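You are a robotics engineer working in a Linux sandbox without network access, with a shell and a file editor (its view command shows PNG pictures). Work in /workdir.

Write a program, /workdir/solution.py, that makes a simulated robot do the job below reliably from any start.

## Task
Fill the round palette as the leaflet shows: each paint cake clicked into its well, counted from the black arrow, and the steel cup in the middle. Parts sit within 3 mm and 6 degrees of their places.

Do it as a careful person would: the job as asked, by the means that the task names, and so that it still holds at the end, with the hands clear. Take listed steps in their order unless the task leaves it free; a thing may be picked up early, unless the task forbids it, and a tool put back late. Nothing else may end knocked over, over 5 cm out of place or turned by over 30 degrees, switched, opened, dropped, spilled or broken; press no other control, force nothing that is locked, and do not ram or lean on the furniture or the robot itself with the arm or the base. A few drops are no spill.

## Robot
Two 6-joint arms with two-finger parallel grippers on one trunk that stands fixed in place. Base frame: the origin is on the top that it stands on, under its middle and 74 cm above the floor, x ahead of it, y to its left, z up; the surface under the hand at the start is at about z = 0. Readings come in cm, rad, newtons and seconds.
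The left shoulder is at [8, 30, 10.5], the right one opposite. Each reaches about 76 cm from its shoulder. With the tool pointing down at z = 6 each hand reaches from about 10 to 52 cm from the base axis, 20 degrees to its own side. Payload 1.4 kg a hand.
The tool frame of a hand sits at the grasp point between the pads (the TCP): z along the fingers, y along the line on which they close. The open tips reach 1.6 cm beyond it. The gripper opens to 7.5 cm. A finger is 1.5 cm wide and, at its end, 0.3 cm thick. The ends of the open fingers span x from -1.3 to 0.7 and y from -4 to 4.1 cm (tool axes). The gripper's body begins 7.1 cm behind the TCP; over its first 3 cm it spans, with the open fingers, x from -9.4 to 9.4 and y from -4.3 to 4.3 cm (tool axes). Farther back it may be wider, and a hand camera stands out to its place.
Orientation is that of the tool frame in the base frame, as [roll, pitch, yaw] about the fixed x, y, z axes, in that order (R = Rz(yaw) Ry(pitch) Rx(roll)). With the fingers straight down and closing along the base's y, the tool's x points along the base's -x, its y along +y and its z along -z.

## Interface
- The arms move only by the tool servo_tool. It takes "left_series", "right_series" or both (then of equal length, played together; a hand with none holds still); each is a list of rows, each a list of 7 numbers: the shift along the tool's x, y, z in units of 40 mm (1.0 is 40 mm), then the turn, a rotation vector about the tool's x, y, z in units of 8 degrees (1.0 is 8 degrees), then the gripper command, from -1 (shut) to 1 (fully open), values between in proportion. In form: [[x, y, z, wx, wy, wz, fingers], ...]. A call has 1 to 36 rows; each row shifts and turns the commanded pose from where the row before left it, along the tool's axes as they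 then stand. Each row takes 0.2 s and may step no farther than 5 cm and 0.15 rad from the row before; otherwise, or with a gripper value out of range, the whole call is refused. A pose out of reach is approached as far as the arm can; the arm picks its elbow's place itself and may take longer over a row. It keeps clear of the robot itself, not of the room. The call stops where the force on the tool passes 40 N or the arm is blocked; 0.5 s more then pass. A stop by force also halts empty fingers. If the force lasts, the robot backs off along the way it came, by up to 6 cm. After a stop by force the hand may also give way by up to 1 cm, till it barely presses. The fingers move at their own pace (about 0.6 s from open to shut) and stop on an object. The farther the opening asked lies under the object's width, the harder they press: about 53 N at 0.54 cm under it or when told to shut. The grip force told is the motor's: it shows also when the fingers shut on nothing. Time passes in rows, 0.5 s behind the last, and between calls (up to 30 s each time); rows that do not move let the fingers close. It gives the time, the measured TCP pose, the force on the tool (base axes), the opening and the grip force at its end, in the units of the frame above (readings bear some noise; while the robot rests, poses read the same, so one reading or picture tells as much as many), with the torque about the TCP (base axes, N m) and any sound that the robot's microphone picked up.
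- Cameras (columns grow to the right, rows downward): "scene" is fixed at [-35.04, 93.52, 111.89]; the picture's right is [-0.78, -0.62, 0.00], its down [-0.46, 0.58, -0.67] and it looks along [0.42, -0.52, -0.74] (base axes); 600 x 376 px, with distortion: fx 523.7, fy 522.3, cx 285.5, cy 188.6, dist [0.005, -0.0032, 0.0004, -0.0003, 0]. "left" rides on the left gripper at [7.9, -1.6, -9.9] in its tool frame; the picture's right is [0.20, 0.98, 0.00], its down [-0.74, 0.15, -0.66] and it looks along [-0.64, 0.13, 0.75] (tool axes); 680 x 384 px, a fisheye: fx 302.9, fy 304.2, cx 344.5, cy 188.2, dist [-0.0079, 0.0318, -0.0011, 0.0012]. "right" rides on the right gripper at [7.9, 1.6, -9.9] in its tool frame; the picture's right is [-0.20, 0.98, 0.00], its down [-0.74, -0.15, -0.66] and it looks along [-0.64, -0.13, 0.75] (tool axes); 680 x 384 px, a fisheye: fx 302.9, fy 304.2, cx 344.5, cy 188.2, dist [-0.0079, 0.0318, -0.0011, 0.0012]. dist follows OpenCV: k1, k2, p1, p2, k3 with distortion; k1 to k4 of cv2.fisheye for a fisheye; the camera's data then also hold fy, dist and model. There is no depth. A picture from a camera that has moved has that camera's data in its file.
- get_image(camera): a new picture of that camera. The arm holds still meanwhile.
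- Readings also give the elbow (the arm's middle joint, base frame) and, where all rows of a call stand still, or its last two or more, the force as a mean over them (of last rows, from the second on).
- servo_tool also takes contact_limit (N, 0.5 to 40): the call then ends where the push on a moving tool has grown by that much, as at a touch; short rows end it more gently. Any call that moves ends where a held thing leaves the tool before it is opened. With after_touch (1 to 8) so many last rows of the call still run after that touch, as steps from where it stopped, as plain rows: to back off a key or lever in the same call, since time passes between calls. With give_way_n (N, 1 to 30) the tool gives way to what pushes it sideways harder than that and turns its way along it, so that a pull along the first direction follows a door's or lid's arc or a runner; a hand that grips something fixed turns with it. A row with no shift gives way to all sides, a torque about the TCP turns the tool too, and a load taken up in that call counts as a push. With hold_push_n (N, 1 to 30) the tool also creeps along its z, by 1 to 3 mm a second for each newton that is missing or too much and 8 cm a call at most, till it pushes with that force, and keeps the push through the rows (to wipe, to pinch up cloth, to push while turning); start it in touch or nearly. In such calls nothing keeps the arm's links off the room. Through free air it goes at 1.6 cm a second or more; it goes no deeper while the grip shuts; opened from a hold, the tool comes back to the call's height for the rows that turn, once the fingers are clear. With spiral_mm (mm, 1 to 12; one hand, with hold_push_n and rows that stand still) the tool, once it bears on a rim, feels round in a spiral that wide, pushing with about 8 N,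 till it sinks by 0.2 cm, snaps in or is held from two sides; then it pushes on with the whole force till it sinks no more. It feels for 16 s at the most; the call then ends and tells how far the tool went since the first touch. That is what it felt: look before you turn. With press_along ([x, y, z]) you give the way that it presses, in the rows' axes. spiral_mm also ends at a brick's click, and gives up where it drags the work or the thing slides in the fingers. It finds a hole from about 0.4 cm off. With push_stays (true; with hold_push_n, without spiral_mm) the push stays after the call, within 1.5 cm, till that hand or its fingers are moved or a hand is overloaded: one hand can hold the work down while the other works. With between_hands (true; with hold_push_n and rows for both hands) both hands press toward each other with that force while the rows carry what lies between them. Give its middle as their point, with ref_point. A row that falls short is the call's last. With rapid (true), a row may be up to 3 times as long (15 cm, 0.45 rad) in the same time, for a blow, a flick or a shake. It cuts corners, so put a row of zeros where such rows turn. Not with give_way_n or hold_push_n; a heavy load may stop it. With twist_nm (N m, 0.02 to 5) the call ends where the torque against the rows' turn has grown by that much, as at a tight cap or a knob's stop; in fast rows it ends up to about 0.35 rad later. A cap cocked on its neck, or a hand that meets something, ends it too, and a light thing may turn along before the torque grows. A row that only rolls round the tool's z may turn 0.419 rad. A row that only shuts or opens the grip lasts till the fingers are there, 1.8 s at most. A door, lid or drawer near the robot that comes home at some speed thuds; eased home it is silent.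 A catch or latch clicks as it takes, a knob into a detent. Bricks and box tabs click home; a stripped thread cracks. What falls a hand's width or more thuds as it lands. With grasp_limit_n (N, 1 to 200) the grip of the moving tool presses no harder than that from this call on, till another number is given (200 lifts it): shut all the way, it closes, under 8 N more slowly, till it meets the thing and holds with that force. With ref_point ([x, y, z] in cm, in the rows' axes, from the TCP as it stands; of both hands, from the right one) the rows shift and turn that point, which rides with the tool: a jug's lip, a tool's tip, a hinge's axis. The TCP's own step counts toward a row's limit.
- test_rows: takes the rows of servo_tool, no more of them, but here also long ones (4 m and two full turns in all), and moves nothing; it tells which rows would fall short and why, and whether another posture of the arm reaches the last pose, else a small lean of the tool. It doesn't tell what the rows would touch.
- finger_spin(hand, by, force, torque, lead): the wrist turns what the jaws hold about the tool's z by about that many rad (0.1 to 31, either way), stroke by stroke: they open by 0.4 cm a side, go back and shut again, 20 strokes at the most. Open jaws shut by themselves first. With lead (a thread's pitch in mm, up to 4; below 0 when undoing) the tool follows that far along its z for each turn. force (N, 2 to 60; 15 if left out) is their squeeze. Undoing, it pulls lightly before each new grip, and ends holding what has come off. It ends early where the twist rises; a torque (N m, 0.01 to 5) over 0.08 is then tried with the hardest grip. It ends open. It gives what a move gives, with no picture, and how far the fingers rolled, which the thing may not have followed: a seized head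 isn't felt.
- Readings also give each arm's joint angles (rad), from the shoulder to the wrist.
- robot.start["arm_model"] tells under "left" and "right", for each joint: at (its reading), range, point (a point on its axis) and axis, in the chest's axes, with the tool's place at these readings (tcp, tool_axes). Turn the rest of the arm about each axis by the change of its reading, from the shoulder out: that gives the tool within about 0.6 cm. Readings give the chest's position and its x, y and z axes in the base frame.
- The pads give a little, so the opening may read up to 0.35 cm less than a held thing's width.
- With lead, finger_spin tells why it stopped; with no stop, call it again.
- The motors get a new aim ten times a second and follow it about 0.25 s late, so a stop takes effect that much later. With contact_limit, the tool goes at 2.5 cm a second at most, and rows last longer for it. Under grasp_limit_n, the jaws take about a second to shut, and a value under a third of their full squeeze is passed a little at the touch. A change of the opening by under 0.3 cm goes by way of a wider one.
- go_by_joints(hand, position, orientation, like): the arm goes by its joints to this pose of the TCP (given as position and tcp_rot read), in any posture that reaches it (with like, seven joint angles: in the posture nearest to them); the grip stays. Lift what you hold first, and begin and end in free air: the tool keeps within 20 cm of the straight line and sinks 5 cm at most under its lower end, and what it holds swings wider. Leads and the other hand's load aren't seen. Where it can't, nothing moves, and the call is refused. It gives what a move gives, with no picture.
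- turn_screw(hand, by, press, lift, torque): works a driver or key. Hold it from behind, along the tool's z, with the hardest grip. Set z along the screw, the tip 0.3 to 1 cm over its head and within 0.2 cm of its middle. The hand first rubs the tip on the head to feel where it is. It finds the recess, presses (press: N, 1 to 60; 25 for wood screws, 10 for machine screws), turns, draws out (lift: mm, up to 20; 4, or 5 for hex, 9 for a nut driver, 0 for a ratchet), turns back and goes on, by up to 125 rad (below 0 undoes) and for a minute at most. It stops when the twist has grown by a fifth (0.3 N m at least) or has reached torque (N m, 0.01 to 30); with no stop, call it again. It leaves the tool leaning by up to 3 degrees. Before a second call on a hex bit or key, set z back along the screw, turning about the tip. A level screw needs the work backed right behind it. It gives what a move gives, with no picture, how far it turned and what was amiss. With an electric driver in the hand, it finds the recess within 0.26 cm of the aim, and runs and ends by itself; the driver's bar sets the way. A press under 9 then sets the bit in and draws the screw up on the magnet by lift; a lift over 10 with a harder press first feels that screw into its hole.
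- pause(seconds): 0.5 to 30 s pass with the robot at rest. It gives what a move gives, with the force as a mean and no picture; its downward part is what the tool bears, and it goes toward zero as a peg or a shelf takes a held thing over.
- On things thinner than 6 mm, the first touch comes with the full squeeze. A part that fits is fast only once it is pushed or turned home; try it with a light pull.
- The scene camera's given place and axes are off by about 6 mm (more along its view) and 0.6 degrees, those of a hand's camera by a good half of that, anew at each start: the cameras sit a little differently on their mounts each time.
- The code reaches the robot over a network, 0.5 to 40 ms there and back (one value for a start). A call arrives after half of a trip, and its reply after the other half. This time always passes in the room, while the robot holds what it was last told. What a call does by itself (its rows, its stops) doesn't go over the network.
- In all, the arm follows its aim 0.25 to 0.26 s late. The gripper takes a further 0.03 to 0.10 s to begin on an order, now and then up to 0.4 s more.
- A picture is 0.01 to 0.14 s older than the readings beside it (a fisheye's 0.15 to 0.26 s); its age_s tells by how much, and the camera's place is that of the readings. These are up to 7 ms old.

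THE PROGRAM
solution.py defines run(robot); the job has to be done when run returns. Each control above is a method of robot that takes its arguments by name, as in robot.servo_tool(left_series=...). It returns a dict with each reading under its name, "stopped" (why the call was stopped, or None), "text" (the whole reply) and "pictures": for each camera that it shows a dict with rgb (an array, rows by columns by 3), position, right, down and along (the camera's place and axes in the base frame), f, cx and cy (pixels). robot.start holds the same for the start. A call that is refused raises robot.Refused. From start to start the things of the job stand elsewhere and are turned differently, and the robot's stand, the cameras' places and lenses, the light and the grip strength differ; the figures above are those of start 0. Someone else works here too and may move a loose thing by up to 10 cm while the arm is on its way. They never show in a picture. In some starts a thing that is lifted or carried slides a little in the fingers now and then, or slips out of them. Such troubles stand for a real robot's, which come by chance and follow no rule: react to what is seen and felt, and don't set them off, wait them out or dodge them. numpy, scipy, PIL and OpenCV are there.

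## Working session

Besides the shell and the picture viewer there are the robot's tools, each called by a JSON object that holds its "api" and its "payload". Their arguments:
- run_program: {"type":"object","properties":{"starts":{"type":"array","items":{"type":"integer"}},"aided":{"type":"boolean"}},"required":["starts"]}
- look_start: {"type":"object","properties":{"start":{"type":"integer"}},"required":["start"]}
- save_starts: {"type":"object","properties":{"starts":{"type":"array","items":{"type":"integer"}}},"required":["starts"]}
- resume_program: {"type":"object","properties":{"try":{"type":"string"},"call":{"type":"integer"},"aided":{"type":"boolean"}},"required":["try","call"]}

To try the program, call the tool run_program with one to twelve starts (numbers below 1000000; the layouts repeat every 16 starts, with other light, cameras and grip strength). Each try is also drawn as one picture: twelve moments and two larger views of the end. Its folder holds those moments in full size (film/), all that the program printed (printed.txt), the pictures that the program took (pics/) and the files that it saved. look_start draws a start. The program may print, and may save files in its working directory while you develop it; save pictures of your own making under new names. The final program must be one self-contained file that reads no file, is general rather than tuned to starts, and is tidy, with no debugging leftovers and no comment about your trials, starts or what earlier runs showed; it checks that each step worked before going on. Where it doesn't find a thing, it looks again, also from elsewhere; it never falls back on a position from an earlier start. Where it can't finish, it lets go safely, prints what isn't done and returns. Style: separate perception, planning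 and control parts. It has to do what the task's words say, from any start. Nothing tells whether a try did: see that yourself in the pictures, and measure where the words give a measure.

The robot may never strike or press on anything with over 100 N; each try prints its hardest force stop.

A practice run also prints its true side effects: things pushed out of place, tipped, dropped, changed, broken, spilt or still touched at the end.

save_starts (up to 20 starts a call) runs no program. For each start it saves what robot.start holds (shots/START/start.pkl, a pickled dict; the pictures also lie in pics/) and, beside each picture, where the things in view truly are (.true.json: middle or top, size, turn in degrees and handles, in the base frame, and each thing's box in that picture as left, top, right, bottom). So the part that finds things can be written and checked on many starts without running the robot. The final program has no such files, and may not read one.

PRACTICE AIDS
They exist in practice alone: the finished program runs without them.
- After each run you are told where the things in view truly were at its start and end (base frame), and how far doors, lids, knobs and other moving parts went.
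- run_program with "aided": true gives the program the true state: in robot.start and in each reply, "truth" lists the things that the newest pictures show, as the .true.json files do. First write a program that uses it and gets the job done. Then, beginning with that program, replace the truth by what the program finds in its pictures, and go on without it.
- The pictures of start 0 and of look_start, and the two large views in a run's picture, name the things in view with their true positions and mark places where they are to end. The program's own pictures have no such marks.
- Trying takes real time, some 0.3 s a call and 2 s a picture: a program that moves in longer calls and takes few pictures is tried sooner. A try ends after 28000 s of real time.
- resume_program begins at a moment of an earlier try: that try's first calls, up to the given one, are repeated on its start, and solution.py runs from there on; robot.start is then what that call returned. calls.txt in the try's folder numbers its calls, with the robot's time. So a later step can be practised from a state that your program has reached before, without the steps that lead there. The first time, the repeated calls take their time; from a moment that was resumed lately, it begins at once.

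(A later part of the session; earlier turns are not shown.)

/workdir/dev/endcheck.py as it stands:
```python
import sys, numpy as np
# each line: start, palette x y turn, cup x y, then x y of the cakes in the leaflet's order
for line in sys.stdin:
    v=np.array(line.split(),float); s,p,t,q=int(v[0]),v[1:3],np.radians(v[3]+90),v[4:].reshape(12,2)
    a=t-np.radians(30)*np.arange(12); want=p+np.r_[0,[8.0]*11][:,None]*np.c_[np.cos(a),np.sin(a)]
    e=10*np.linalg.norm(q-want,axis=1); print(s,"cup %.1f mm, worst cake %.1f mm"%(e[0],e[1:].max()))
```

{"api": "run_program", "payload": {"starts": [212,213,214,215,216,217,218,219,220,221,222,223]}}

```text
start 212: the program ran to its end; ended at 476 s after 324 calls; force stops 0; side effects: none; picture: runs/023_start212/film.png
truly, at the start (base frame, cm): round palette middle [30.9, -8.0, 1.0], turned -90.0 degrees; steel water cup middle [39.7, -30.1, 2.4], turned 77.0 degrees; yellow paint cake middle [35.1, -39.9, 0.9], turned -98.0 degrees; orange paint cake middle [4.6, 11.7, 0.9], turned 115.0 degrees; red paint cake middle [15.3, -23.0, 0.9], turned -110.0 degrees; pink paint cake middle [33.6, 11.3, 1.5], turned 42.0 degrees; purple paint cake middle [15.1, 22.5, 0.9], turned 116.0 degrees; blue paint cake middle [45.5, -12.7, 0.9], turned 34.0 degrees; teal paint cake middle [41.0, 30.6, 0.9], turned -34.0 degrees; green paint cake middle [17.0, -16.2, 0.9], turned -33.0 degrees; brown paint cake middle [46.6, 12.2, 0.9], turned -47.0 degrees; black paint cake middle [24.3, -43.8, 0.9], turned -180.0 degrees; white paint cake middle [38.5, 13.5, 1.5], turned 113.0 degrees; second cake board middle [31.5, -28.0, 0.5], turned -90.0 degrees; first cake board middle [31.5, 16.0, 0.5], turned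 -90.0 degrees; colour wheel leaflet middle [60.1, -4.5, 13.3], turned -89.0 degrees
truly, at the end (base frame, cm): round palette middle [30.9, -8.0, 1.0], turned -90.0 degrees; steel water cup middle [30.8, -8.1, 3.0], turned 117.0 degrees; yellow paint cake middle [37.9, -12.0, 2.1], turned -50.0 degrees; orange paint cake middle [35.0, -14.9, 2.1], turned 38.0 degrees; red paint cake middle [31.0, -16.0, 2.1], turned -81.0 degrees; pink paint cake middle [27.0, -15.0, 2.1], turned 12.0 degrees; purple paint cake middle [24.0, -12.0, 2.1], turned 57.0 degrees; blue paint cake middle [22.9, -8.1, 2.1], turned 74.0 degrees; teal paint cake middle [24.0, -4.0, 2.1], turned -98.0 degrees; green paint cake middle [26.9, -1.1, 2.1], turned -29.0 degrees; brown paint cake middle [30.9, 0.0, 2.1], turned -52.0 degrees; black paint cake middle [34.9, -1.0, 2.1], turned -111.0 degrees; white paint cake middle [37.8, -4.0, 2.1], turned 94.0 degrees; second cake board middle [31.5, -28.0, 0.5], turned -90.0 degrees; first cake board middle [31.5, 16.0, 0.5], turned -90.0 degrees
The palette is filled.

start 213: the program ran to its end; ended at 605 s after 413 calls; force stops 0; side effects: none; picture: runs/023_start213/film.png
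truly, at the start (base frame, cm): round palette middle [31.8, -4.8, 1.0], turned -90.0 degrees; steel water cup middle [37.1, -42.1, 1.8], turned 129.0 degrees; yellow paint cake middle [24.2, -23.9, 1.5], turned 109.0 degrees; orange paint cake middle [8.5, 14.1, 0.9], turned -137.0 degrees; red paint cake middle [34.9, -33.1, 1.5], turned -48.0 degrees; pink paint cake middle [39.6, 11.9, 1.5], turned -75.0 degrees; purple paint cake middle [28.7, 10.9, 1.5], turned -105.0 degrees; blue paint cake middle [2.9, -18.1, 0.9], turned -94.0 degrees; teal paint cake middle [34.9, 21.1, 1.5], turned -126.0 degrees; green paint cake middle [45.7, -17.6, 0.9], turned 71.0 degrees; brown paint cake middle [51.2, 16.8, 0.9], turned -107.0 degrees; black paint cake middle [33.9, -24.6, 1.5], turned -58.0 degrees; white paint cake middle [45.8, 25.0, 0.9], turned -64.0 degrees; second cake board middle [30.4, -26.6, 0.5], turned -94.0 degrees; first cake board middle [31.5, 16.0, 0.5], turned -90.0 degrees; colour wheel leaflet middle [59.8, -8.3, 13.3], turned -87.0 degrees
truly, at the end (base frame, cm): round palette middle [31.8, -4.8, 1.0], turned -90.0 degrees; steel water cup middle [31.8, -4.9, 3.0], turned -163.0 degrees; yellow paint cake middle [38.8, -8.8, 2.1], turned 135.0 degrees; orange paint cake middle [35.9, -11.7, 2.1], turned 155.0 degrees; red paint cake middle [31.9, -12.8, 2.1], turned -6.0 degrees; pink paint cake middle [27.9, -11.8, 2.1], turned -109.0 degrees; purple paint cake middle [24.9, -8.9, 2.1], turned -130.0 degrees; blue paint cake middle [23.8, -4.9, 2.1], turned 167.0 degrees; teal paint cake middle [24.9, -0.9, 2.1], turned -155.0 degrees; green paint cake middle [27.8, 2.1, 2.1], turned 110.0 degrees; brown paint cake middle [31.8,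 3.2, 2.1], turned -90.0 degrees; black paint cake middle [35.8, 2.1, 2.1], turned -32.0 degrees; white paint cake middle [38.7, -0.8, 2.1], turned -99.0 degrees; second cake board middle [30.4, -26.6, 0.5], turned -94.0 degrees; first cake board middle [31.5, 16.0, 0.5], turned -90.0 degrees
blue: the hand cannot go down there
teal: it does not show under the hand as expected
teal: it is not where it was seen
The palette is filled.

start 214: the program ran to its end; ended at 456 s after 332 calls; force stops 0; side effects: none; picture: runs/023_start214/film.png
truly, at the start (base frame, cm): round palette middle [31.5, -11.0, 1.0], turned -90.0 degrees; steel water cup middle [37.1, -32.9, 2.4], turned -32.0 degrees; yellow paint cake middle [15.9, -4.9, 0.9], turned 90.0 degrees; orange paint cake middle [45.3, 6.2, 0.9], turned 47.0 degrees; pink paint cake middle [55.9, 16.5, 0.9], turned 125.0 degrees; purple paint cake middle [25.6, 13.2, 1.5], turned 61.0 degrees; blue paint cake middle [36.4, -47.7, 0.9], turned 151.0 degrees; teal paint cake middle [48.0, 14.2, 0.9], turned 25.0 degrees; green paint cake middle [45.7, -9.4, 0.9], turned 142.0 degrees; brown paint cake middle [29.4, 8.3, 1.5], turned 38.0 degrees; black paint cake middle [44.3, -39.7, 0.9], turned -102.0 degrees; white paint cake middle [12.4, 7.4, 0.9], turned 74.0 degrees; second cake board middle [31.5, -33.0, 0.5], turned -90.0 degrees; first cake board middle [31.5, 11.0, 0.5], turned -90.0 degrees; colour wheel leaflet middle [59.3, -15.4, 13.3], turned -90.0 degrees
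truly, at the end (base frame, cm): round palette middle [31.5, -11.0, 1.0], turned -90.0 degrees; steel water cup middle [31.6, -11.1, 3.0], turned 11.0 degrees; yellow paint cake middle [38.4, -15.0, 2.1], turned 46.0 degrees; orange paint cake middle [35.5, -17.9, 2.1], turned 26.0 degrees; red paint cake middle [31.5, -19.0, 2.1], turned -21.0 degrees; pink paint cake middle [27.5, -17.9, 2.1], turned 75.0 degrees; purple paint cake middle [24.6, -15.0, 2.1], turned 33.0 degrees; blue paint cake middle [23.5, -11.0, 2.1], turned -129.0 degrees; teal paint cake middle [24.6, -7.0, 2.1], turned -6.0 degrees; green paint cake middle [27.5, -4.1, 2.1], turned 176.0 degrees; brown paint cake middle [31.5, -3.0, 2.1], turned 27.0 degrees; black paint cake middle [35.5, -4.1, 2.1], turned -34.0 degrees; white paint cake middle [38.4, -7.0, 2.1], turned 99.0 degrees; second cake board middle [31.5, -33.0, 0.5], turned -90.0 degrees; first cake board middle [31.5, 11.0, 0.5], turned -90.0 degrees
The palette is filled.

start 215: the program ran to its end; ended at 564 s after 406 calls; force stops 0; side effects: none; picture: runs/023_start215/film.png
truly, at the start (base frame, cm): round palette middle [31.5, -16.0, 1.0], turned -90.0 degrees; steel water cup middle [46.8, -51.6, 1.8], turned 147.0 degrees; yellow paint cake middle [39.3, -41.9, 1.5], turned 126.0 degrees; orange paint cake middle [34.0, 18.9, 0.9], turned 55.0 degrees; red paint cake middle [15.0, -32.3, 0.9], turned -79.0 degrees; pink paint cake middle [49.6, 10.4, 0.9], turned -14.0 degrees; purple paint cake middle [17.9, 11.0, 0.9], turned -164.0 degrees; blue paint cake middle [45.0, -27.2, 0.9], turned 8.0 degrees; teal paint cake middle [45.1, -0.7, 0.9], turned 78.0 degrees; green paint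 cake middle [36.3, -33.8, 1.5], turned -156.0 degrees; brown paint cake middle [15.4, -6.0, 0.9], turned 26.0 degrees; black paint cake middle [29.8, -53.5, 0.9], turned -125.0 degrees; white paint cake middle [20.0, 18.4, 0.9], turned -2.0 degrees; second cake board middle [31.5, -38.0, 0.5], turned -90.0 degrees; colour wheel leaflet middle [58.9, -15.9, 13.3], turned -92.0 degrees; first cake board middle [31.5, 6.0, 0.5], turned -90.0 degrees
truly, at the end (base frame, cm): round palette middle [31.5, -16.0, 1.0], turned -90.0 degrees; steel water cup middle [31.5, -16.0, 3.0], turned -154.0 degrees; yellow paint cake middle [38.4, -20.0, 2.1], turned 163.0 degrees; orange paint cake middle [35.5, -22.9, 2.1], turned -53.0 degrees; red paint cake middle [31.5, -24.0, 2.1], turned -20.0 degrees; pink paint cake middle [27.5, -22.9, 2.1], turned -93.0 degrees; purple paint cake middle [24.6, -20.0, 2.1], turned 129.0 degrees; blue paint cake middle [23.5, -16.0, 2.1], turned 63.0 degrees; teal paint cake middle [24.6, -12.0, 2.1], turned 49.0 degrees; green paint cake middle [27.5, -9.1, 2.1], turned -106.0 degrees; brown paint cake middle [31.5, -8.0, 2.1], turned 0.0 degrees; black paint cake middle [35.5, -9.1, 2.1], turned -48.0 degrees; white paint cake middle [38.4, -12.0, 2.1], turned -70.0 degrees; second cake board middle [31.5, -38.0, 0.5], turned -90.0 degrees; first cake board middle [31.5, 6.0, 0.5], turned -90.0 degrees
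truly, parts that move: light switch rocker turns from -7 (shut) to 7 (open) degrees: 7 at the start, 7 to 7 on the way, 7 at the end
cup: it is not where it was seen
The palette is filled.

start 216: the program ran to its end; ended at 450 s after 312 calls; force stops 0; side effects: none; picture: runs/023_start216/film.png
truly, at the start (base frame, cm): round palette middle [28.8, 3.1, 1.0], turned 175.0 degrees; steel water cup middle [37.4, -14.2, 2.4], turned 12.0 degrees; yellow paint cake middle [44.4, -3.2, 0.9], turned -65.0 degrees; orange paint cake middle [27.5, 28.8, 1.5], turned -16.0 degrees; red paint cake middle [16.7, -12.3, 0.9], turned 27.0 degrees; pink paint cake middle [44.6, 11.8, 0.9], turned -104.0 degrees; purple paint cake middle [6.1, 12.2, 0.9], turned 10.0 degrees; blue paint cake middle [19.1, -31.0, 0.9], turned -178.0 degrees; teal paint cake middle [33.6, 42.7, 0.9], turned 72.0 degrees; green paint cake middle [39.2, -23.6, 1.5], turned 84.0 degrees; brown paint cake middle [34.0, 22.4, 1.5], turned 139.0 degrees; black paint cake middle [28.7, -31.4, 0.9], turned -73.0 degrees; white paint cake middle [16.0, 23.6, 0.9], turned -144.0 degrees; first cake board middle [31.5, 26.0, 0.5], turned -90.0 degrees; second cake board middle [31.5, -18.0, 0.5], turned -90.0 degrees; colour wheel leaflet middle [59.6, 6.9, 13.3], turned -89.0 degrees
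truly, at the end (base frame, cm): round palette middle [28.8, 3.1, 1.0], turned 175.0 degrees; steel water cup middle [28.8, 3.0, 3.0], turned 40.0 degrees; yellow paint cake middle [24.2, -3.4, 2.1], turned -45.0 degrees; orange paint cake middle [21.6, -0.3, 2.1], turned -75.0 degrees; red paint cake middle [20.9, 3.8, 2.1], turned 42.0 degrees; pink paint cake middle [22.3, 7.7, 2.1], turned -143.0 degrees; purple paint cake middle [25.4, 10.4, 2.1], turned -27.0 degrees; blue paint cake middle [29.5, 11.1, 2.1], turned -80.0 degrees; teal paint cake middle [33.4, 9.7, 2.1], turned 11.0 degrees; green paint cake middle [36.1, 6.5, 2.1], turned 147.0 degrees; brown paint cake middle [36.8, 2.4, 2.1], turned 111.0 degrees; black paint cake middle [35.4, -1.5, 2.1], turned -24.0 degrees; white paint cake middle [32.2, -4.1, 2.1], turned 161.0 degrees; first cake board middle [31.5, 26.0, 0.5], turned -90.0 degrees; second cake board middle [31.5, -18.0, 0.5], turned -90.0 degrees
The palette is filled.

start 217: the program ran to its end; ended at 466 s after 343 calls; force stops 0; side effects: none; picture: runs/023_start217/film.png
truly, at the start (base frame, cm): round palette middle [31.3, 8.0, 1.0], turned -94.0 degrees; steel water cup middle [10.2, -5.2, 1.8], turned 46.0 degrees; yellow paint cake middle [17.0, 12.4, 0.9], turned 159.0 degrees; orange paint cake middle [45.4, 8.0, 0.9], turned 93.0 degrees; red paint cake middle [46.4, -17.6, 0.9], turned 68.0 degrees; pink paint cake middle [18.1, 27.8, 0.9], turned 52.0 degrees; purple paint cake middle [30.7, 28.2, 1.5], turned 28.0 degrees; blue paint cake middle [40.0, -23.3, 1.5], turned -19.0 degrees; teal paint cake middle [17.2, -1.0, 0.9], turned 12.0 degrees; green paint cake middle [27.7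, -20.6, 1.5], turned 97.0 degrees; brown paint cake middle [55.7, 36.5, 0.9], turned -66.0 degrees; black paint cake middle [16.4, -7.8, 0.9], turned 9.0 degrees; white paint cake middle [26.7, 32.8, 1.5], turned -76.0 degrees; first cake board middle [31.5, 31.0, 0.5], turned -90.0 degrees; second cake board middle [32.9, -16.2, 0.5], turned -101.0 degrees; colour wheel leaflet middle [59.0, 11.5, 13.3], turned -88.0 degrees
truly, at the end (base frame, cm): round palette middle [31.3, 8.0, 1.0], turned -94.0 degrees; steel water cup middle [31.3, 8.0, 3.0], turned 88.0 degrees; yellow paint cake middle [37.9, 3.5, 2.1], turned 177.0 degrees; orange paint cake middle [34.8, 0.8, 2.1], turned 100.0 degrees; red paint cake middle [30.7, 0.1, 2.1], turned 102.0 degrees; pink paint cake middle [26.8, 1.4, 2.1], turned -26.0 degrees; purple paint cake middle [24.1, 4.6, 2.1], turned -23.0 degrees; blue paint cake middle [23.4, 8.6, 2.1], turned 34.0 degrees; teal paint cake middle [24.7, 12.5, 2.1], turned 9.0 degrees; green paint cake middle [27.9, 15.2, 2.1], turned 138.0 degrees; brown paint cake middle [32.0, 16.0, 2.1], turned 1.0 degrees; black paint cake middle [35.9, 14.6, 2.1], turned 57.0 degrees; white paint cake middle [38.6, 11.5, 2.1], turned -114.0 degrees; first cake board middle [31.5, 31.0, 0.5], turned -90.0 degrees; second cake board middle [32.9, -16.2, 0.5], turned -101.0 degrees
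truly, parts that move: light switch rocker turns from -7 (shut) to 7 (open) degrees: 7 at the start, 7 to 7 on the way, 7 at the end
The palette is filled.

start 218: the program ran to its end; ended at 482 s after 341 calls; force stops 0; side effects: none; picture: runs/023_start218/film.png
truly, at the start (base frame, cm): round palette middle [31.5, 4.0, 1.0], turned -90.0 degrees; steel water cup middle [29.8, -13.9, 2.4], turned -63.0 degrees; yellow paint cake middle [44.8, 0.6, 0.9], turned -101.0 degrees; orange paint cake middle [14.4, 8.3, 0.9], turned 103.0 degrees; red paint cake middle [13.5, 1.2, 0.9], turned 10.0 degrees; pink paint cake middle [24.4, 23.4, 1.5], turned -138.0 degrees; purple paint cake middle [45.3, 6.7, 0.9], turned 3.0 degrees; blue paint cake middle [38.6, -30.5, 0.9], turned 74.0 degrees; teal paint cake middle [15.8, 29.6, 0.9], turned 42.0 degrees; green paint cake middle [46.0, -6.4, 0.9], turned 144.0 degrees; brown paint cake middle [38.8, 25.4, 1.5], turned -115.0 degrees; black paint cake middle [12.8, -17.9, 0.9], turned -44.0 degrees; white paint cake middle [44.4, 21.9, 0.9], turned -13.0 degrees; first cake board middle [31.5, 26.0, 0.5], turned -90.0 degrees; second cake board middle [30.4, -17.5, 0.5], turned -86.0 degrees; colour wheel leaflet middle [60.1, 5.7, 13.3], turned -90.0 degrees
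truly, at the end (base frame, cm): round palette middle [31.5, 4.0, 1.0], turned -90.0 degrees; steel water cup middle [31.6, 4.0, 3.0], turned -45.0 degrees; yellow paint cake middle [38.4, 0.0, 2.1], turned -105.0 degrees; orange paint cake middle [35.5, -2.9, 2.1], turned 68.0 degrees; red paint cake middle [31.5, -4.0, 2.1], turned -21.0 degrees; pink paint cake middle [27.5, -2.9, 2.1], turned 172.0 degrees; purple paint cake middle [24.6, 0.0, 2.1], turned -24.0 degrees; blue paint cake middle [23.5, 4.0, 2.1], turned 139.0 degrees; teal paint cake middle [24.6, 8.0, 2.1], turned -63.0 degrees; green paint cake middle [27.5, 10.9, 2.1], turned 175.0 degrees; brown paint cake middle [31.5, 12.0, 2.1], turned -141.0 degrees; black paint cake middle [35.5, 10.9, 2.1], turned -42.0 degrees; white paint cake middle [38.4, 8.0, 2.1], turned -35.0 degrees; first cake board middle [31.5, 26.0, 0.5], turned -90.0 degrees; second cake board middle [30.4, -17.5, 0.5], turned -86.0 degrees
The palette is filled.

start 219: the program ran to its end; ended at 466 s after 334 calls; force stops 0; side effects: none; picture: runs/023_start219/film.png
truly, at the start (base frame, cm): round palette middle [30.4, -0.7, 1.0], turned -87.0 degrees; steel water cup middle [22.8, -38.4, 1.8], turned -161.0 degrees; yellow paint cake middle [-0.6, -11.5, 0.9], turned -20.0 degrees; orange paint cake middle [29.2, 17.6, 1.5], turned -135.0 degrees; red paint cake middle [14.6, -35.8, 0.9], turned 34.0 degrees; pink paint cake middle [45.4, 30.3, 0.9], turned -57.0 degrees; purple paint cake middle [25.7, 33.5, 0.9], turned 119.0 degrees; blue paint cake middle [14.9, -1.7, 0.9], turned 60.0 degrees; teal paint cake middle [17.3, 37.3, 0.9], turned 149.0 degrees; green paint cake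 middle [29.9, -23.4, 1.5], turned 157.0 degrees; brown paint cake middle [23.9, 19.9, 1.5], turned -173.0 degrees; black paint cake middle [41.9, -18.2, 0.9], turned -100.0 degrees; white paint cake middle [18.3, 23.0, 1.5], turned -104.0 degrees; second cake board middle [26.5, -23.0, 0.5], turned -90.0 degrees; first cake board middle [25.0, 20.7, 0.5], turned -90.0 degrees; colour wheel leaflet middle [55.4, 2.5, 13.3], turned -90.0 degrees
truly, at the end (base frame, cm): round palette middle [30.4, -0.7, 1.0], turned -87.0 degrees; steel water cup middle [30.5, -0.7, 3.0], turned -72.0 degrees; yellow paint cake middle [37.6, -4.3, 2.1], turned 66.0 degrees; orange paint cake middle [34.8, -7.4, 2.1], turned 178.0 degrees; red paint cake middle [30.8, -8.7, 2.1], turned 88.0 degrees; pink paint cake middle [26.8, -7.8, 2.1], turned -118.0 degrees; purple paint cake middle [23.7, -5.0, 2.1], turned 35.0 degrees; blue paint cake middle [22.4, -1.1, 2.1], turned 72.0 degrees; teal paint cake middle [23.3, 3.0, 2.1], turned 23.0 degrees; green paint cake middle [26.1, 6.1, 2.1], turned -157.0 degrees; brown paint cake middle [30.0, 7.3, 2.1], turned -175.0 degrees; black paint cake middle [34.1, 6.4, 2.1], turned -77.0 degrees; white paint cake middle [37.2, 3.7, 2.1], turned -149.0 degrees; second cake board middle [26.5, -23.0, 0.5], turned -90.0 degrees; first cake board middle [25.0, 20.7, 0.5], turned -90.0 degrees
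The palette is filled.

start 220: the program ran to its end; ended at 422 s after 304 calls; force stops 0; side effects: none; picture: runs/023_start220/film.png
truly, at the start (base frame, cm): round palette middle [31.5, -6.0, 1.0], turned -90.0 degrees; steel water cup middle [32.9, -43.1, 1.8], turned 8.0 degrees; yellow paint cake middle [15.6, -24.7, 0.9], turned 29.0 degrees; orange paint cake middle [25.7, 29.2, 0.9], turned 72.0 degrees; pink paint cake middle [15.7, -12.4, 0.9], turned -38.0 degrees; purple paint cake middle [9.6, 16.2, 0.9], turned -6.0 degrees; blue paint cake middle [17.3, -4.3, 0.9], turned 143.0 degrees; teal paint cake middle [8.0, -2.1, 0.9], turned -71.0 degrees; green paint cake middle [41.7, -22.9, 1.5], turned -101.0 degrees; black paint cake middle [31.7, -30.0, 1.5], turned -63.0 degrees; white paint cake middle [45.1, -5.8, 0.9], turned 95.0 degrees; second cake board middle [33.3, -26.7, 0.5], turned -93.0 degrees; first cake board middle [34.6, 15.4, 0.5], turned -96.0 degrees; colour wheel leaflet middle [59.5, -5.7, 13.3], turned -89.0 degrees; light switch rocker middle [73.6, 30.0, 40.3], turned to 7.0 degrees (shut -7.0, open 7.0)
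truly, at the end (base frame, cm): round palette middle [31.5, -6.0, 1.0], turned -90.0 degrees; steel water cup middle [31.6, -6.0, 3.0], turned 79.0 degrees; yellow paint cake middle [38.4, -10.0, 2.1], turned 65.0 degrees; orange paint cake middle [35.5, -12.9, 2.1], turned 18.0 degrees; red paint cake middle [31.5, -14.0, 2.1], turned -36.0 degrees; pink paint cake middle [27.5, -12.9, 2.1], turned -61.0 degrees; purple paint cake middle [24.6, -10.0, 2.1], turned -23.0 degrees; blue paint cake middle [23.5, -6.0, 2.1], turned 151.0 degrees; teal paint cake middle [24.6, -2.0, 2.1], turned -80.0 degrees; green paint cake middle [27.5, 0.9, 2.1], turned -56.0 degrees; brown paint cake middle [31.5, 2.0, 2.1], turned 35.0 degrees; black paint cake middle [35.5, 0.9, 2.1], turned -26.0 degrees; white paint cake middle [38.4, -2.0, 2.1], turned 68.0 degrees; second cake board middle [33.3, -26.7, 0.5], turned -93.0 degrees; first cake board middle [34.6, 15.4, 0.5], turned -96.0 degrees
truly, parts that move: light switch rocker turns from -7 (shut) to 7 (open) degrees: 7 at the start, 7 to 7 on the way, 7 at the end
The palette is filled.

start 221: the program ran to its end; ended at 460 s after 338 calls; force stops 0; side effects: none; picture: runs/023_start221/film.png
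truly, at the start (base frame, cm): round palette middle [31.5, -11.0, 1.0], turned -90.0 degrees; steel water cup middle [36.0, -48.3, 1.8], turned 20.0 degrees; yellow paint cake middle [15.9, -34.6, 0.9], turned -173.0 degrees; orange paint cake middle [17.0, 24.4, 0.9], turned 177.0 degrees; red paint cake middle [27.6, -49.7, 0.9], turned -7.0 degrees; pink paint cake middle [30.8, 9.2, 1.5], turned -172.0 degrees; purple paint cake middle [44.9, 4.3, 0.9], turned -135.0 degrees; blue paint cake middle [45.1, -27.3, 0.9], turned 32.0 degrees; teal paint cake middle [24.7, 5.6, 1.5], turned 116.0 degrees; green paint cake middle [9.7, -14.4, 0.9], turned -93.0 degrees; brown paint cake middle [17.4, -14.4, 0.9], turned -131.0 degrees; black paint cake middle [45.0, -12.0, 0.9], turned -177.0 degrees; white paint cake middle [10.9, -4.0, 0.9], turned -173.0 degrees; second cake board middle [31.5, -33.0, 0.5], turned -90.0 degrees; first cake board middle [31.5, 11.0, 0.5], turned -90.0 degrees; colour wheel leaflet middle [58.4, -6.1, 13.3], turned -90.0 degrees
truly, at the end (base frame, cm): round palette middle [31.5, -11.0, 1.0], turned -90.0 degrees; steel water cup middle [31.5, -11.0, 3.0], turned 88.0 degrees; yellow paint cake middle [38.4, -15.0, 2.1], turned -87.0 degrees; orange paint cake middle [35.5, -17.9, 2.1], turned 121.0 degrees; red paint cake middle [31.5, -19.0, 2.1], turned 58.0 degrees; pink paint cake middle [27.5, -17.9, 2.1], turned 133.0 degrees; purple paint cake middle [24.6, -15.0, 2.1], turned -168.0 degrees; blue paint cake middle [23.5, -11.0, 2.1], turned 86.0 degrees; teal paint cake middle [24.6, -7.0, 2.1], turned 106.0 degrees; green paint cake middle [27.5, -4.1, 2.1], turned -97.0 degrees; brown paint cake middle [31.5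, -3.0, 2.1], turned -127.0 degrees; black paint cake middle [35.5, -4.1, 2.1], turned -172.0 degrees; white paint cake middle [38.4, -7.0, 2.1], turned 120.0 degrees; second cake board middle [31.5, -33.0, 0.5], turned -90.0 degrees; first cake board middle [31.5, 11.0, 0.5], turned -90.0 degrees
pink: it does not show under the hand as expected
The palette is filled.

start 222: the program ran to its end; ended at 416 s after 309 calls; force stops 0; side effects: none; picture: runs/023_start222/film.png
truly, at the start (base frame, cm): round palette middle [30.5, -16.2, 1.0], turned -96.0 degrees; steel water cup middle [42.6, -54.0, 1.8], turned 155.0 degrees; yellow paint cake middle [49.6, -42.1, 0.9], turned 116.0 degrees; orange paint cake middle [23.9, 4.6, 1.5], turned -26.0 degrees; red paint cake middle [27.6, -44.0, 1.5], turned 163.0 degrees; pink paint cake middle [45.4, 3.5, 0.9], turned -93.0 degrees; purple paint cake middle [20.0, 19.2, 0.9], turned -66.0 degrees; blue paint cake middle [17.0, -35.8, 0.9], turned 5.0 degrees; teal paint cake middle [44.7, -5.8, 0.9], turned 92.0 degrees; green paint cake middle [13.1, -17.1, 0.9], turned 116.0 degrees; brown paint cake middle [51.9, 11.7, 0.9], turned -70.0 degrees; black paint cake middle [7.9, -44.4, 0.9], turned 99.0 degrees; white paint cake middle [12.2, -5.3, 0.9], turned -85.0 degrees; second cake board middle [31.5, -38.0, 0.5], turned -90.0 degrees; first cake board middle [31.5, 6.0, 0.5], turned -90.0 degrees; light switch rocker middle [73.6, 20.0, 40.3], turned to 7.0 degrees (shut -7.0, open 7.0)
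truly, at the end (base frame, cm): round palette middle [30.5, -16.2, 1.0], turned -96.0 degrees; steel water cup middle [30.6, -16.2, 3.0], turned -141.0 degrees; yellow paint cake middle [37.0, -20.9, 2.1], turned 161.0 degrees; orange paint cake middle [33.8, -23.5, 2.1], turned -76.0 degrees; red paint cake middle [29.8, -24.2, 2.1], turned -147.0 degrees; pink paint cake middle [25.9, -22.7, 2.1], turned -114.0 degrees; purple paint cake middle [23.3, -19.5, 2.1], turned -133.0 degrees; blue paint cake middle [22.6, -15.4, 2.1], turned 114.0 degrees; teal paint cake middle [24.1, -11.6, 2.1], turned 105.0 degrees; green paint cake middle [27.3, -8.9, 2.1], turned 120.0 degrees; brown paint cake middle [31.3, -8.3, 2.1], turned -57.0 degrees; black paint cake middle [35.2, -9.7, 2.1], turned -150.0 degrees; white paint cake middle [37.8, -12.9, 2.1], turned -158.0 degrees; second cake board middle [31.5, -38.0, 0.5], turned -90.0 degrees; first cake board middle [31.5, 6.0, 0.5], turned -90.0 degrees
truly, parts that move: light switch rocker turns from -7 (shut) to 7 (open) degrees: 7 at the start, 7 to 7 on the way, 7 at the end
The palette is filled.

start 223: the program ran to its end; ended at 452 s after 332 calls; force stops 0; side effects: none; picture: runs/023_start223/film.png
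truly, at the start (base frame, cm): round palette middle [31.5, 14.0, 1.0], turned -90.0 degrees; steel water cup middle [50.4, -18.7, 1.8], turned -32.0 degrees; yellow paint cake middle [8.3, 3.3, 0.9], turned 55.0 degrees; orange paint cake middle [45.7, 45.8, 0.9], turned -145.0 degrees; red paint cake middle [8.3, 8.4, 0.9], turned 3.0 degrees; pink paint cake middle [46.1, 21.5, 0.9], turned -166.0 degrees; purple paint cake middle [14.1, 9.7, 0.9], turned 99.0 degrees; blue paint cake middle [8.0, -7.9, 0.9], turned -105.0 degrees; teal paint cake middle [44.9, 9.4, 0.9], turned 179.0 degrees; green paint cake middle [27.3, -13.3, 1.5], turned -13.0 degrees; brown paint cake middle [24.2, 35.1, 1.5], turned -128.0 degrees; black paint cake middle [45.3, -3.6, 0.9], turned 124.0 degrees; white paint cake middle [29.9, 35.5, 1.5], turned -143.0 degrees; first cake board middle [29.7, 34.9, 0.5], turned -87.0 degrees; colour wheel leaflet middle [59.7, 15.2, 13.3], turned -89.0 degrees; second cake board middle [31.5, -8.0, 0.5], turned -90.0 degrees
truly, at the end (base frame, cm): round palette middle [31.5, 14.0, 1.0], turned -90.0 degrees; steel water cup middle [31.6, 14.0, 3.0], turned 10.0 degrees; yellow paint cake middle [38.4, 10.0, 2.1], turned 155.0 degrees; orange paint cake middle [35.5, 7.1, 2.1], turned -171.0 degrees; red paint cake middle [31.5, 6.0, 2.1], turned -29.0 degrees; pink paint cake middle [27.5, 7.1, 2.1], turned 161.0 degrees; purple paint cake middle [24.6, 10.0, 2.1], turned 122.0 degrees; blue paint cake middle [23.5, 14.0, 2.1], turned -59.0 degrees; teal paint cake middle [24.6, 18.0, 2.1], turned 163.0 degrees; green paint cake middle [27.5, 20.9, 2.1], turned 52.0 degrees; brown paint cake middle [31.5, 22.0, 2.1], turned -173.0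 degrees; black paint cake middle [35.5, 20.9, 2.1], turned 148.0 degrees; white paint cake middle [38.4, 18.0, 2.1], turned -177.0 degrees; first cake board middle [29.7, 34.9, 0.5], turned -87.0 degrees; second cake board middle [31.5, -8.0, 0.5], turned -90.0 degrees
The palette is filled.
```

```bash
cd /workdir && python dev/endcheck.py <<'E'
212 30.9 -8.0 -90 30.8 -8.1 37.9 -12.0 35.0 -14.9 31.0 -16.0 27.0 -15.0 24.0 -12.0 22.9 -8.1 24.0 -4.0 26.9 -1.1 30.9 0.0 34.9 -1.0 37.8 -4.0
213 31.8 -4.8 -90 31.8 -4.9 38.8 -8.8 35.9 -11.7 31.9 -12.8 27.9 -11.8 24.9 -8.9 23.8 -4.9 24.9 -0.9 27.8 2.1 31.8 3.2 35.8 2.1 38.7 -0.8
214 31.5 -11.0 -90 31.6 -11.1 38.4 -15.0 35.5 -17.9 31.5 -19.0 27.5 -17.9 24.6 -15.0 23.5 -11.0 24.6 -7.0 27.5 -4.1 31.5 -3.0 35.5 -4.1 38.4 -7.0
215 31.5 -16.0 -90 31.5 -16.0 38.4 -20.0 35.5 -22.9 31.5 -24.0 27.5 -22.9 24.6 -20.0 23.5 -16.0 24.6 -12.0 27.5 -9.1 31.5 -8.0 35.5 -9.1 38.4 -12.0
216 28.8 3.1 175 28.8 3.0 24.2 -3.4 21.6 -0.3 20.9 3.8 22.3 7.7 25.4 10.4 29.5 11.1 33.4 9.7 36.1 6.5 36.8 2.4 35.4 -1.5 32.2 -4.1
217 31.3 8.0 -94 31.3 8.0 37.9 3.5 34.8 0.8 30.7 0.1 26.8 1.4 24.1 4.6 23.4 8.6 24.7 12.5 27.9 15.2 32.0 16.0 35.9 14.6 38.6 11.5
218 31.5 4.0 -90 31.6 4.0 38.4 0.0 35.5 -2.9 31.5 -4.0 27.5 -2.9 24.6 0.0 23.5 4.0 24.6 8.0 27.5 10.9 31.5 12.0 35.5 10.9 38.4 8.0
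219 30.4 -0.7 -87 30.5 -0.7 37.6 -4.3 34.8 -7.4 30.8 -8.7 26.8 -7.8 23.7 -5.0 22.4 -1.1 23.3 3.0 26.1 6.1 30.0 7.3 34.1 6.4 37.2 3.7
220 31.5 -6.0 -90 31.6 -6.0 38.4 -10.0 35.5 -12.9 31.5 -14.0 27.5 -12.9 24.6 -10.0 23.5 -6.0 24.6 -2.0 27.5 0.9 31.5 2.0 35.5 0.9 38.4 -2.0
221 31.5 -11.0 -90 31.5 -11.0 38.4 -15.0 35.5 -17.9 31.5 -19.0 27.5 -17.9 24.6 -15.0 23.5 -11.0 24.6 -7.0 27.5 -4.1 31.5 -3.0 35.5 -4.1 38.4 -7.0
222 30.5 -16.2 -96 30.6 -16.2 37.0 -20.9 33.8 -23.5 29.8 -24.2 25.9 -22.7 23.3 -19.5 22.6 -15.4 24.1 -11.6 27.3 -8.9 31.3 -8.3 35.2 -9.7 37.8 -12.9
223 31.5 14.0 -90 31.6 14.0 38.4 10.0 35.5 7.1 31.5 6.0 27.5 7.1 24.6 10.0 23.5 14.0 24.6 18.0 27.5 20.9 31.5 22.0 35.5 20.9 38.4 18.0
E
cmp solution.py runs/023_start223/solution.py && cmp solution.py out/sol_final1.py && echo same
cat > /tmp/m2.py <<'E'
import sys,cv2,numpy as np,glob,os
# contact sheet of a run's pictures between two robot times
rows=[]
for spec in sys.argv[1:]:
    d,t0,t1=spec.split(":"); t0,t1=float(t0),float(t1)
    ts=[float(l.split()[1]) for l in open(f"runs/{d}/calls.txt") if "get_image" in l]
    fs=[f for f in sorted(glob.glob(f"runs/{d}/pics/*.png")) if not os.path.basename(f).startswith("000")]
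    for f,t in zip(fs,ts):
        if t0<=t<=t1:
            im=cv2.resize(cv2.imread(f),(300,170),interpolation=cv2.INTER_AREA)
            cv2.putText(im,f"{d[-3:]} {os.path.basename(f)[:5]} {t:.0f}s",(5,15),0,0.5,(0,255,255),2); rows.append(im)
while len(rows)%5: rows.append(0*rows[0])
cv2.imwrite("out/a.png",np.vstack([np.hstack(rows[i:i+5]) for i in range(0,len(rows),5)]))
E
python /tmp/m2.py 023_start213:285:450
```

```text
212 cup 1.4 mm, worst cake 1.2 mm
213 cup 1.0 mm, worst cake 1.2 mm
214 cup 1.4 mm, worst cake 0.3 mm
215 cup 0.0 mm, worst cake 0.3 mm
216 cup 1.0 mm, worst cake 0.7 mm
217 cup 0.0 mm, worst cake 1.4 mm
218 cup 1.0 mm, worst cake 0.3 mm
219 cup 1.0 mm, worst cake 1.1 mm
220 cup 1.0 mm, worst cake 0.3 mm
221 cup 0.0 mm, worst cake 0.3 mm
222 cup 1.0 mm, worst cake 1.4 mm
223 cup 1.0 mm, worst cake 0.3 mm
same
```

View /workdir/out/a.png

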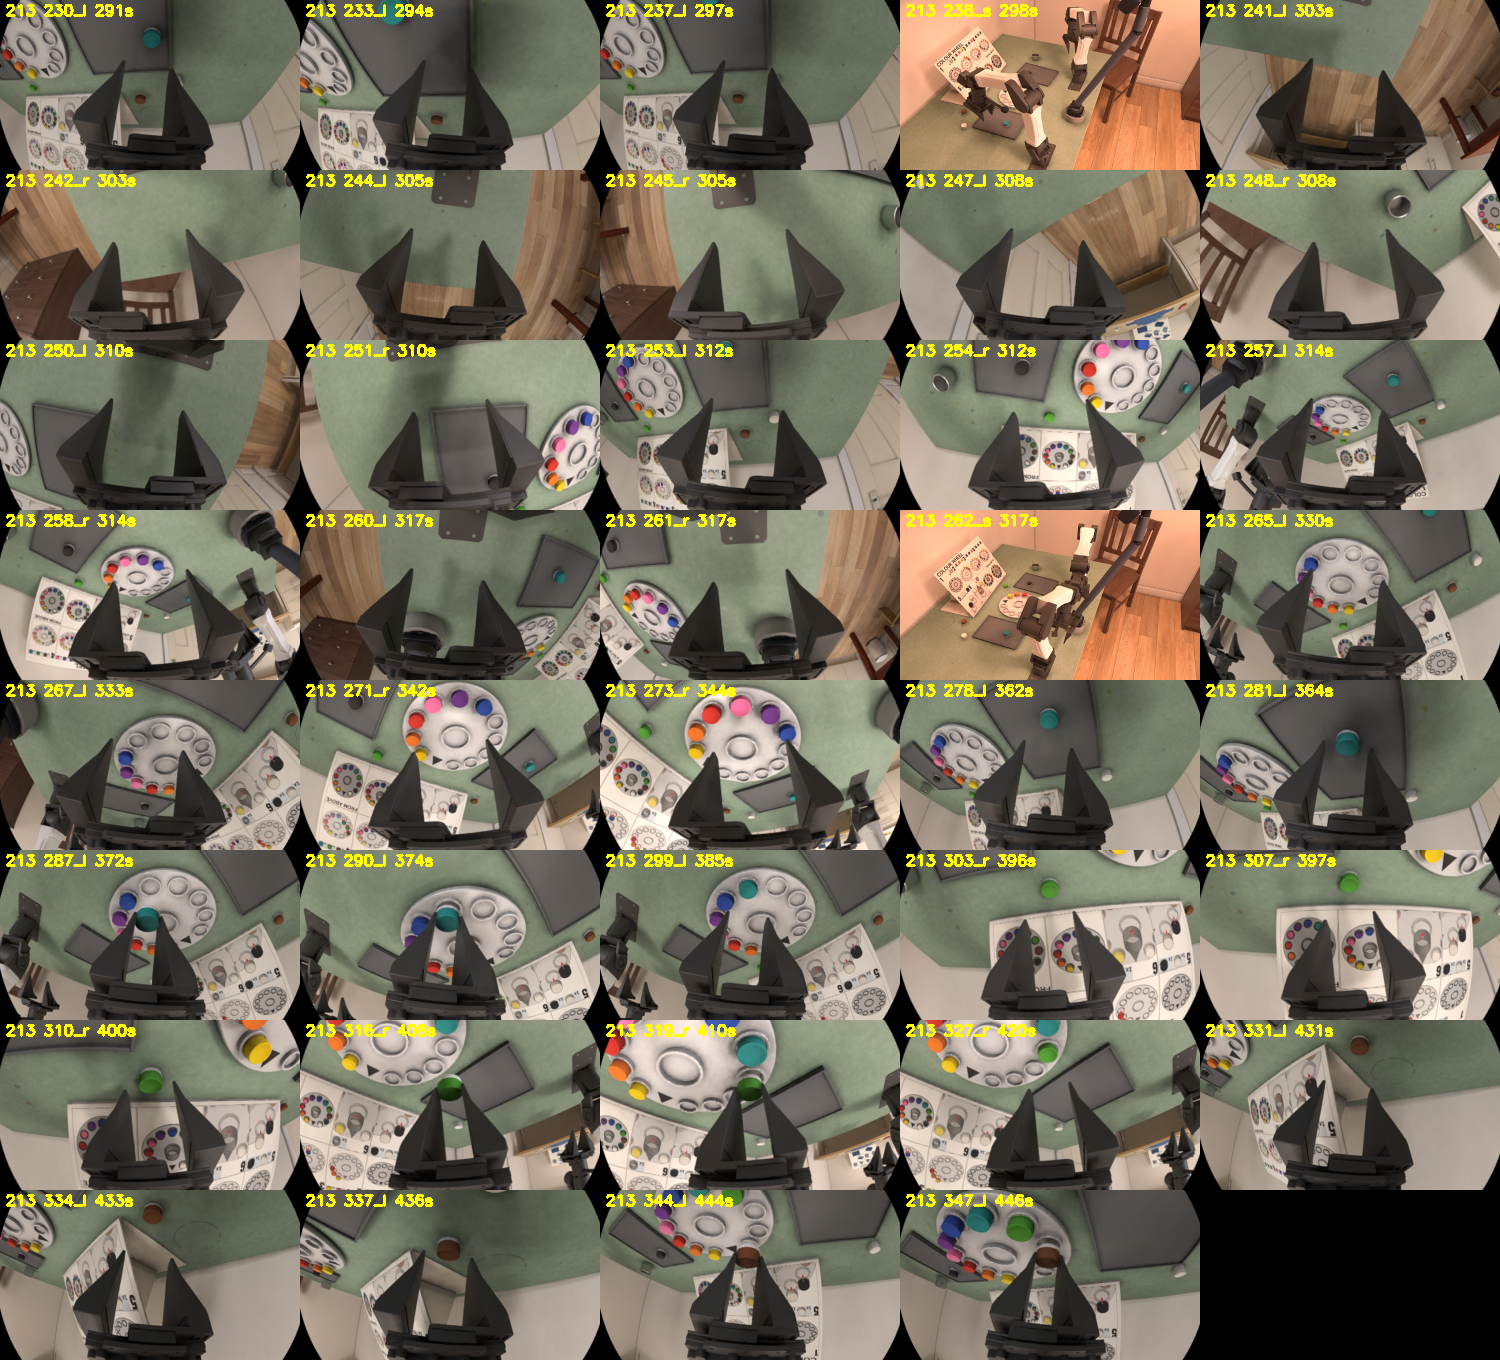

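View /workdir/runs/023_start215/film.png

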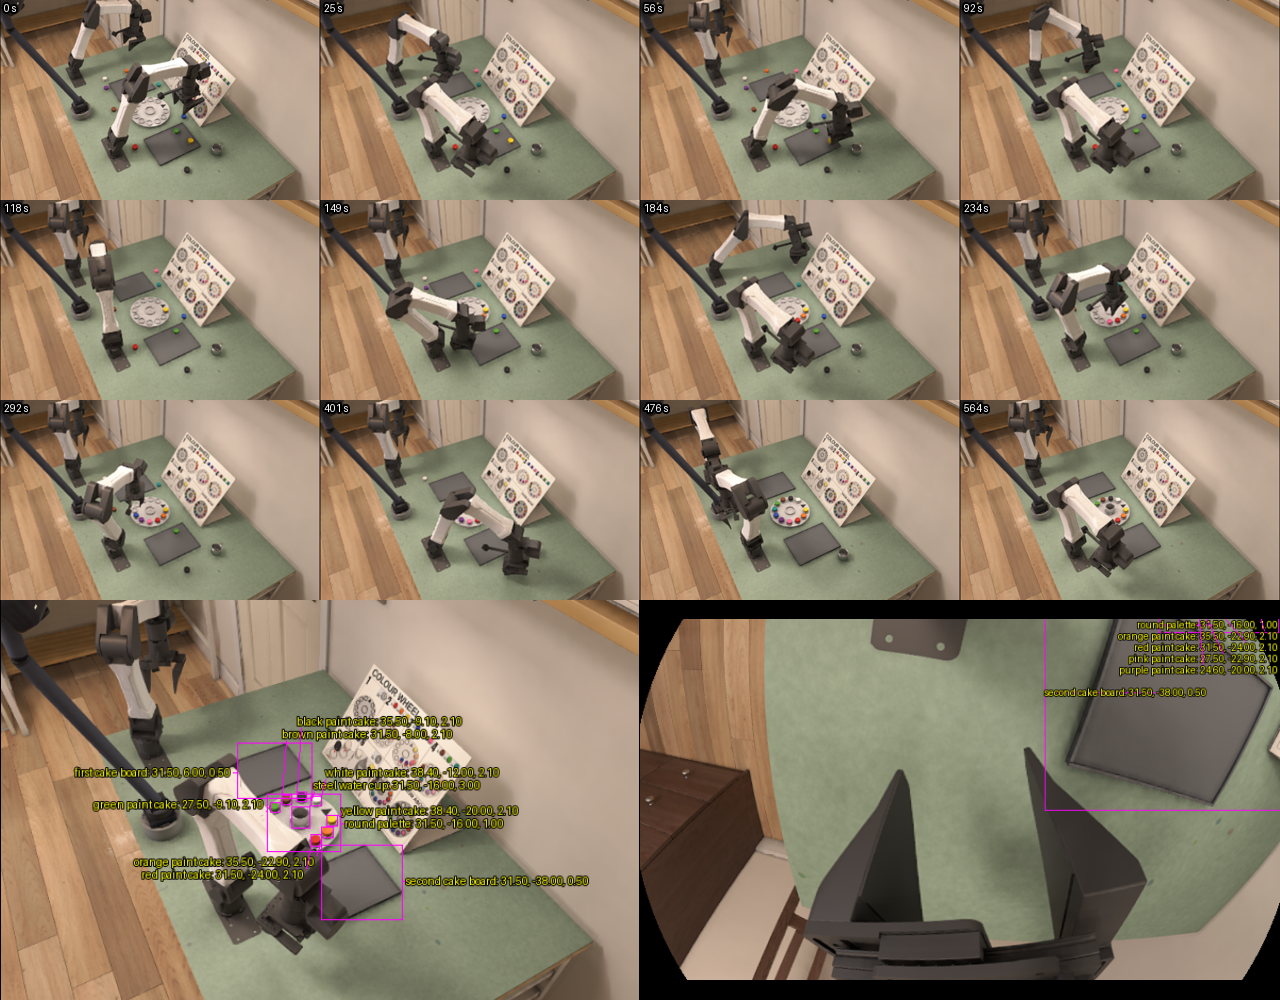

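```bash
cd /workdir && cmp solution.py runs/023_start223/solution.py && echo "on disk = tested final" && python dev/lint.py && python /tmp/m2.py 022_start208:150:195 023_start221:140:190 022_start211:378:415
```

```text
on disk = tested final
unused globals ['_']
unused methods/attrs {'__init__'} set()
blank runs 0
```

View /workdir/out/a.png

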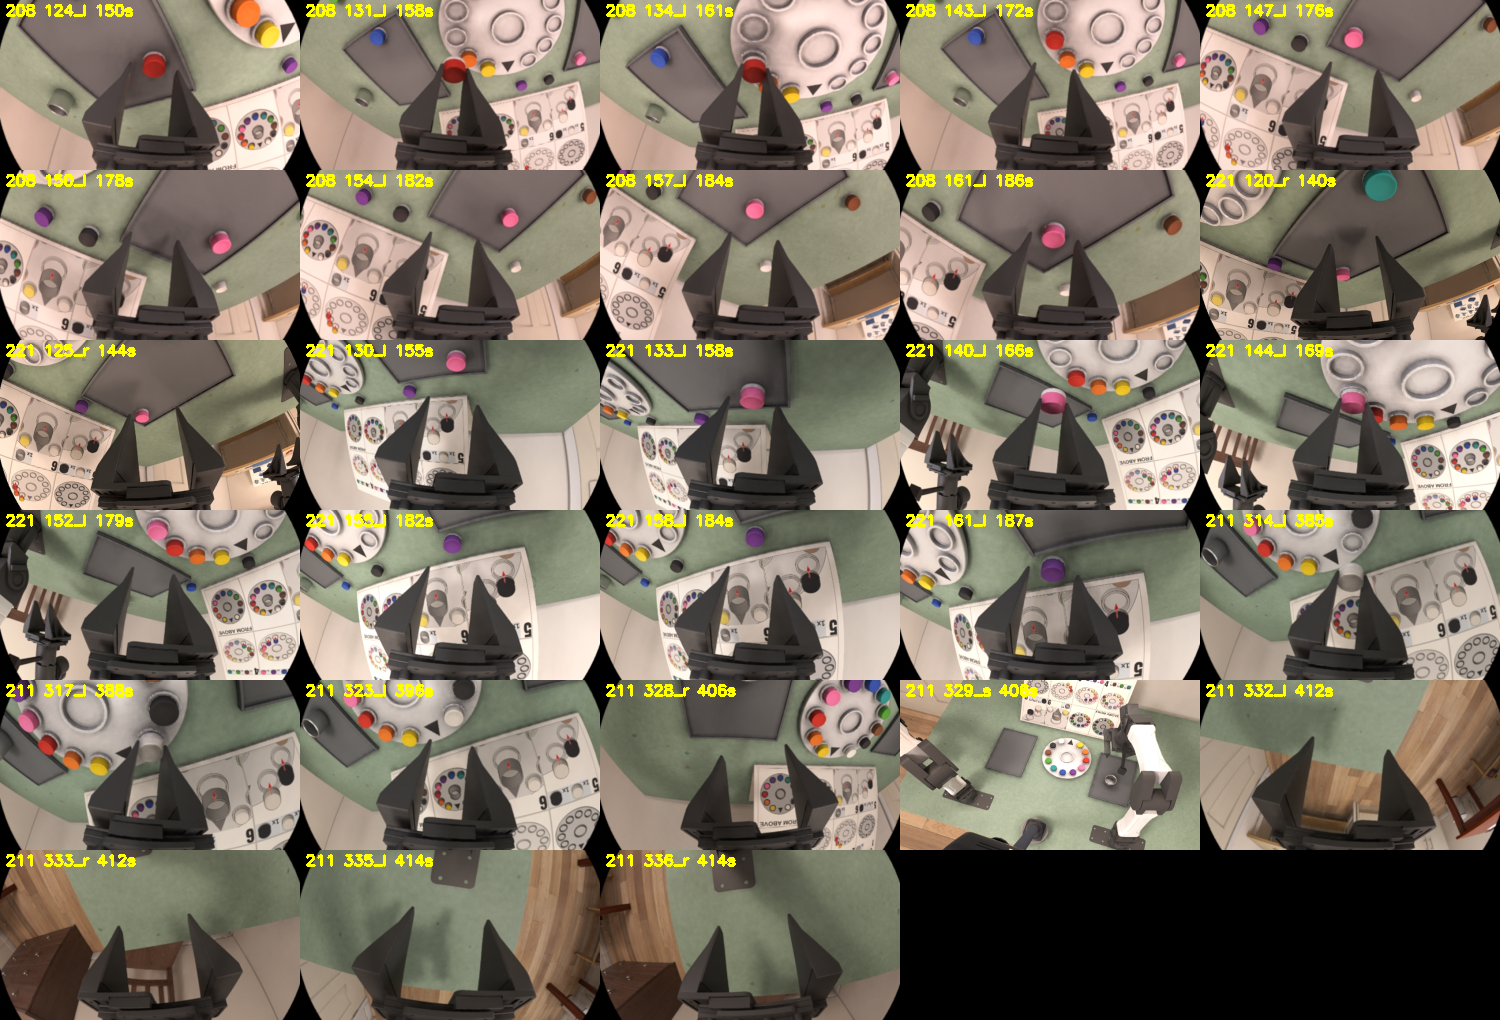

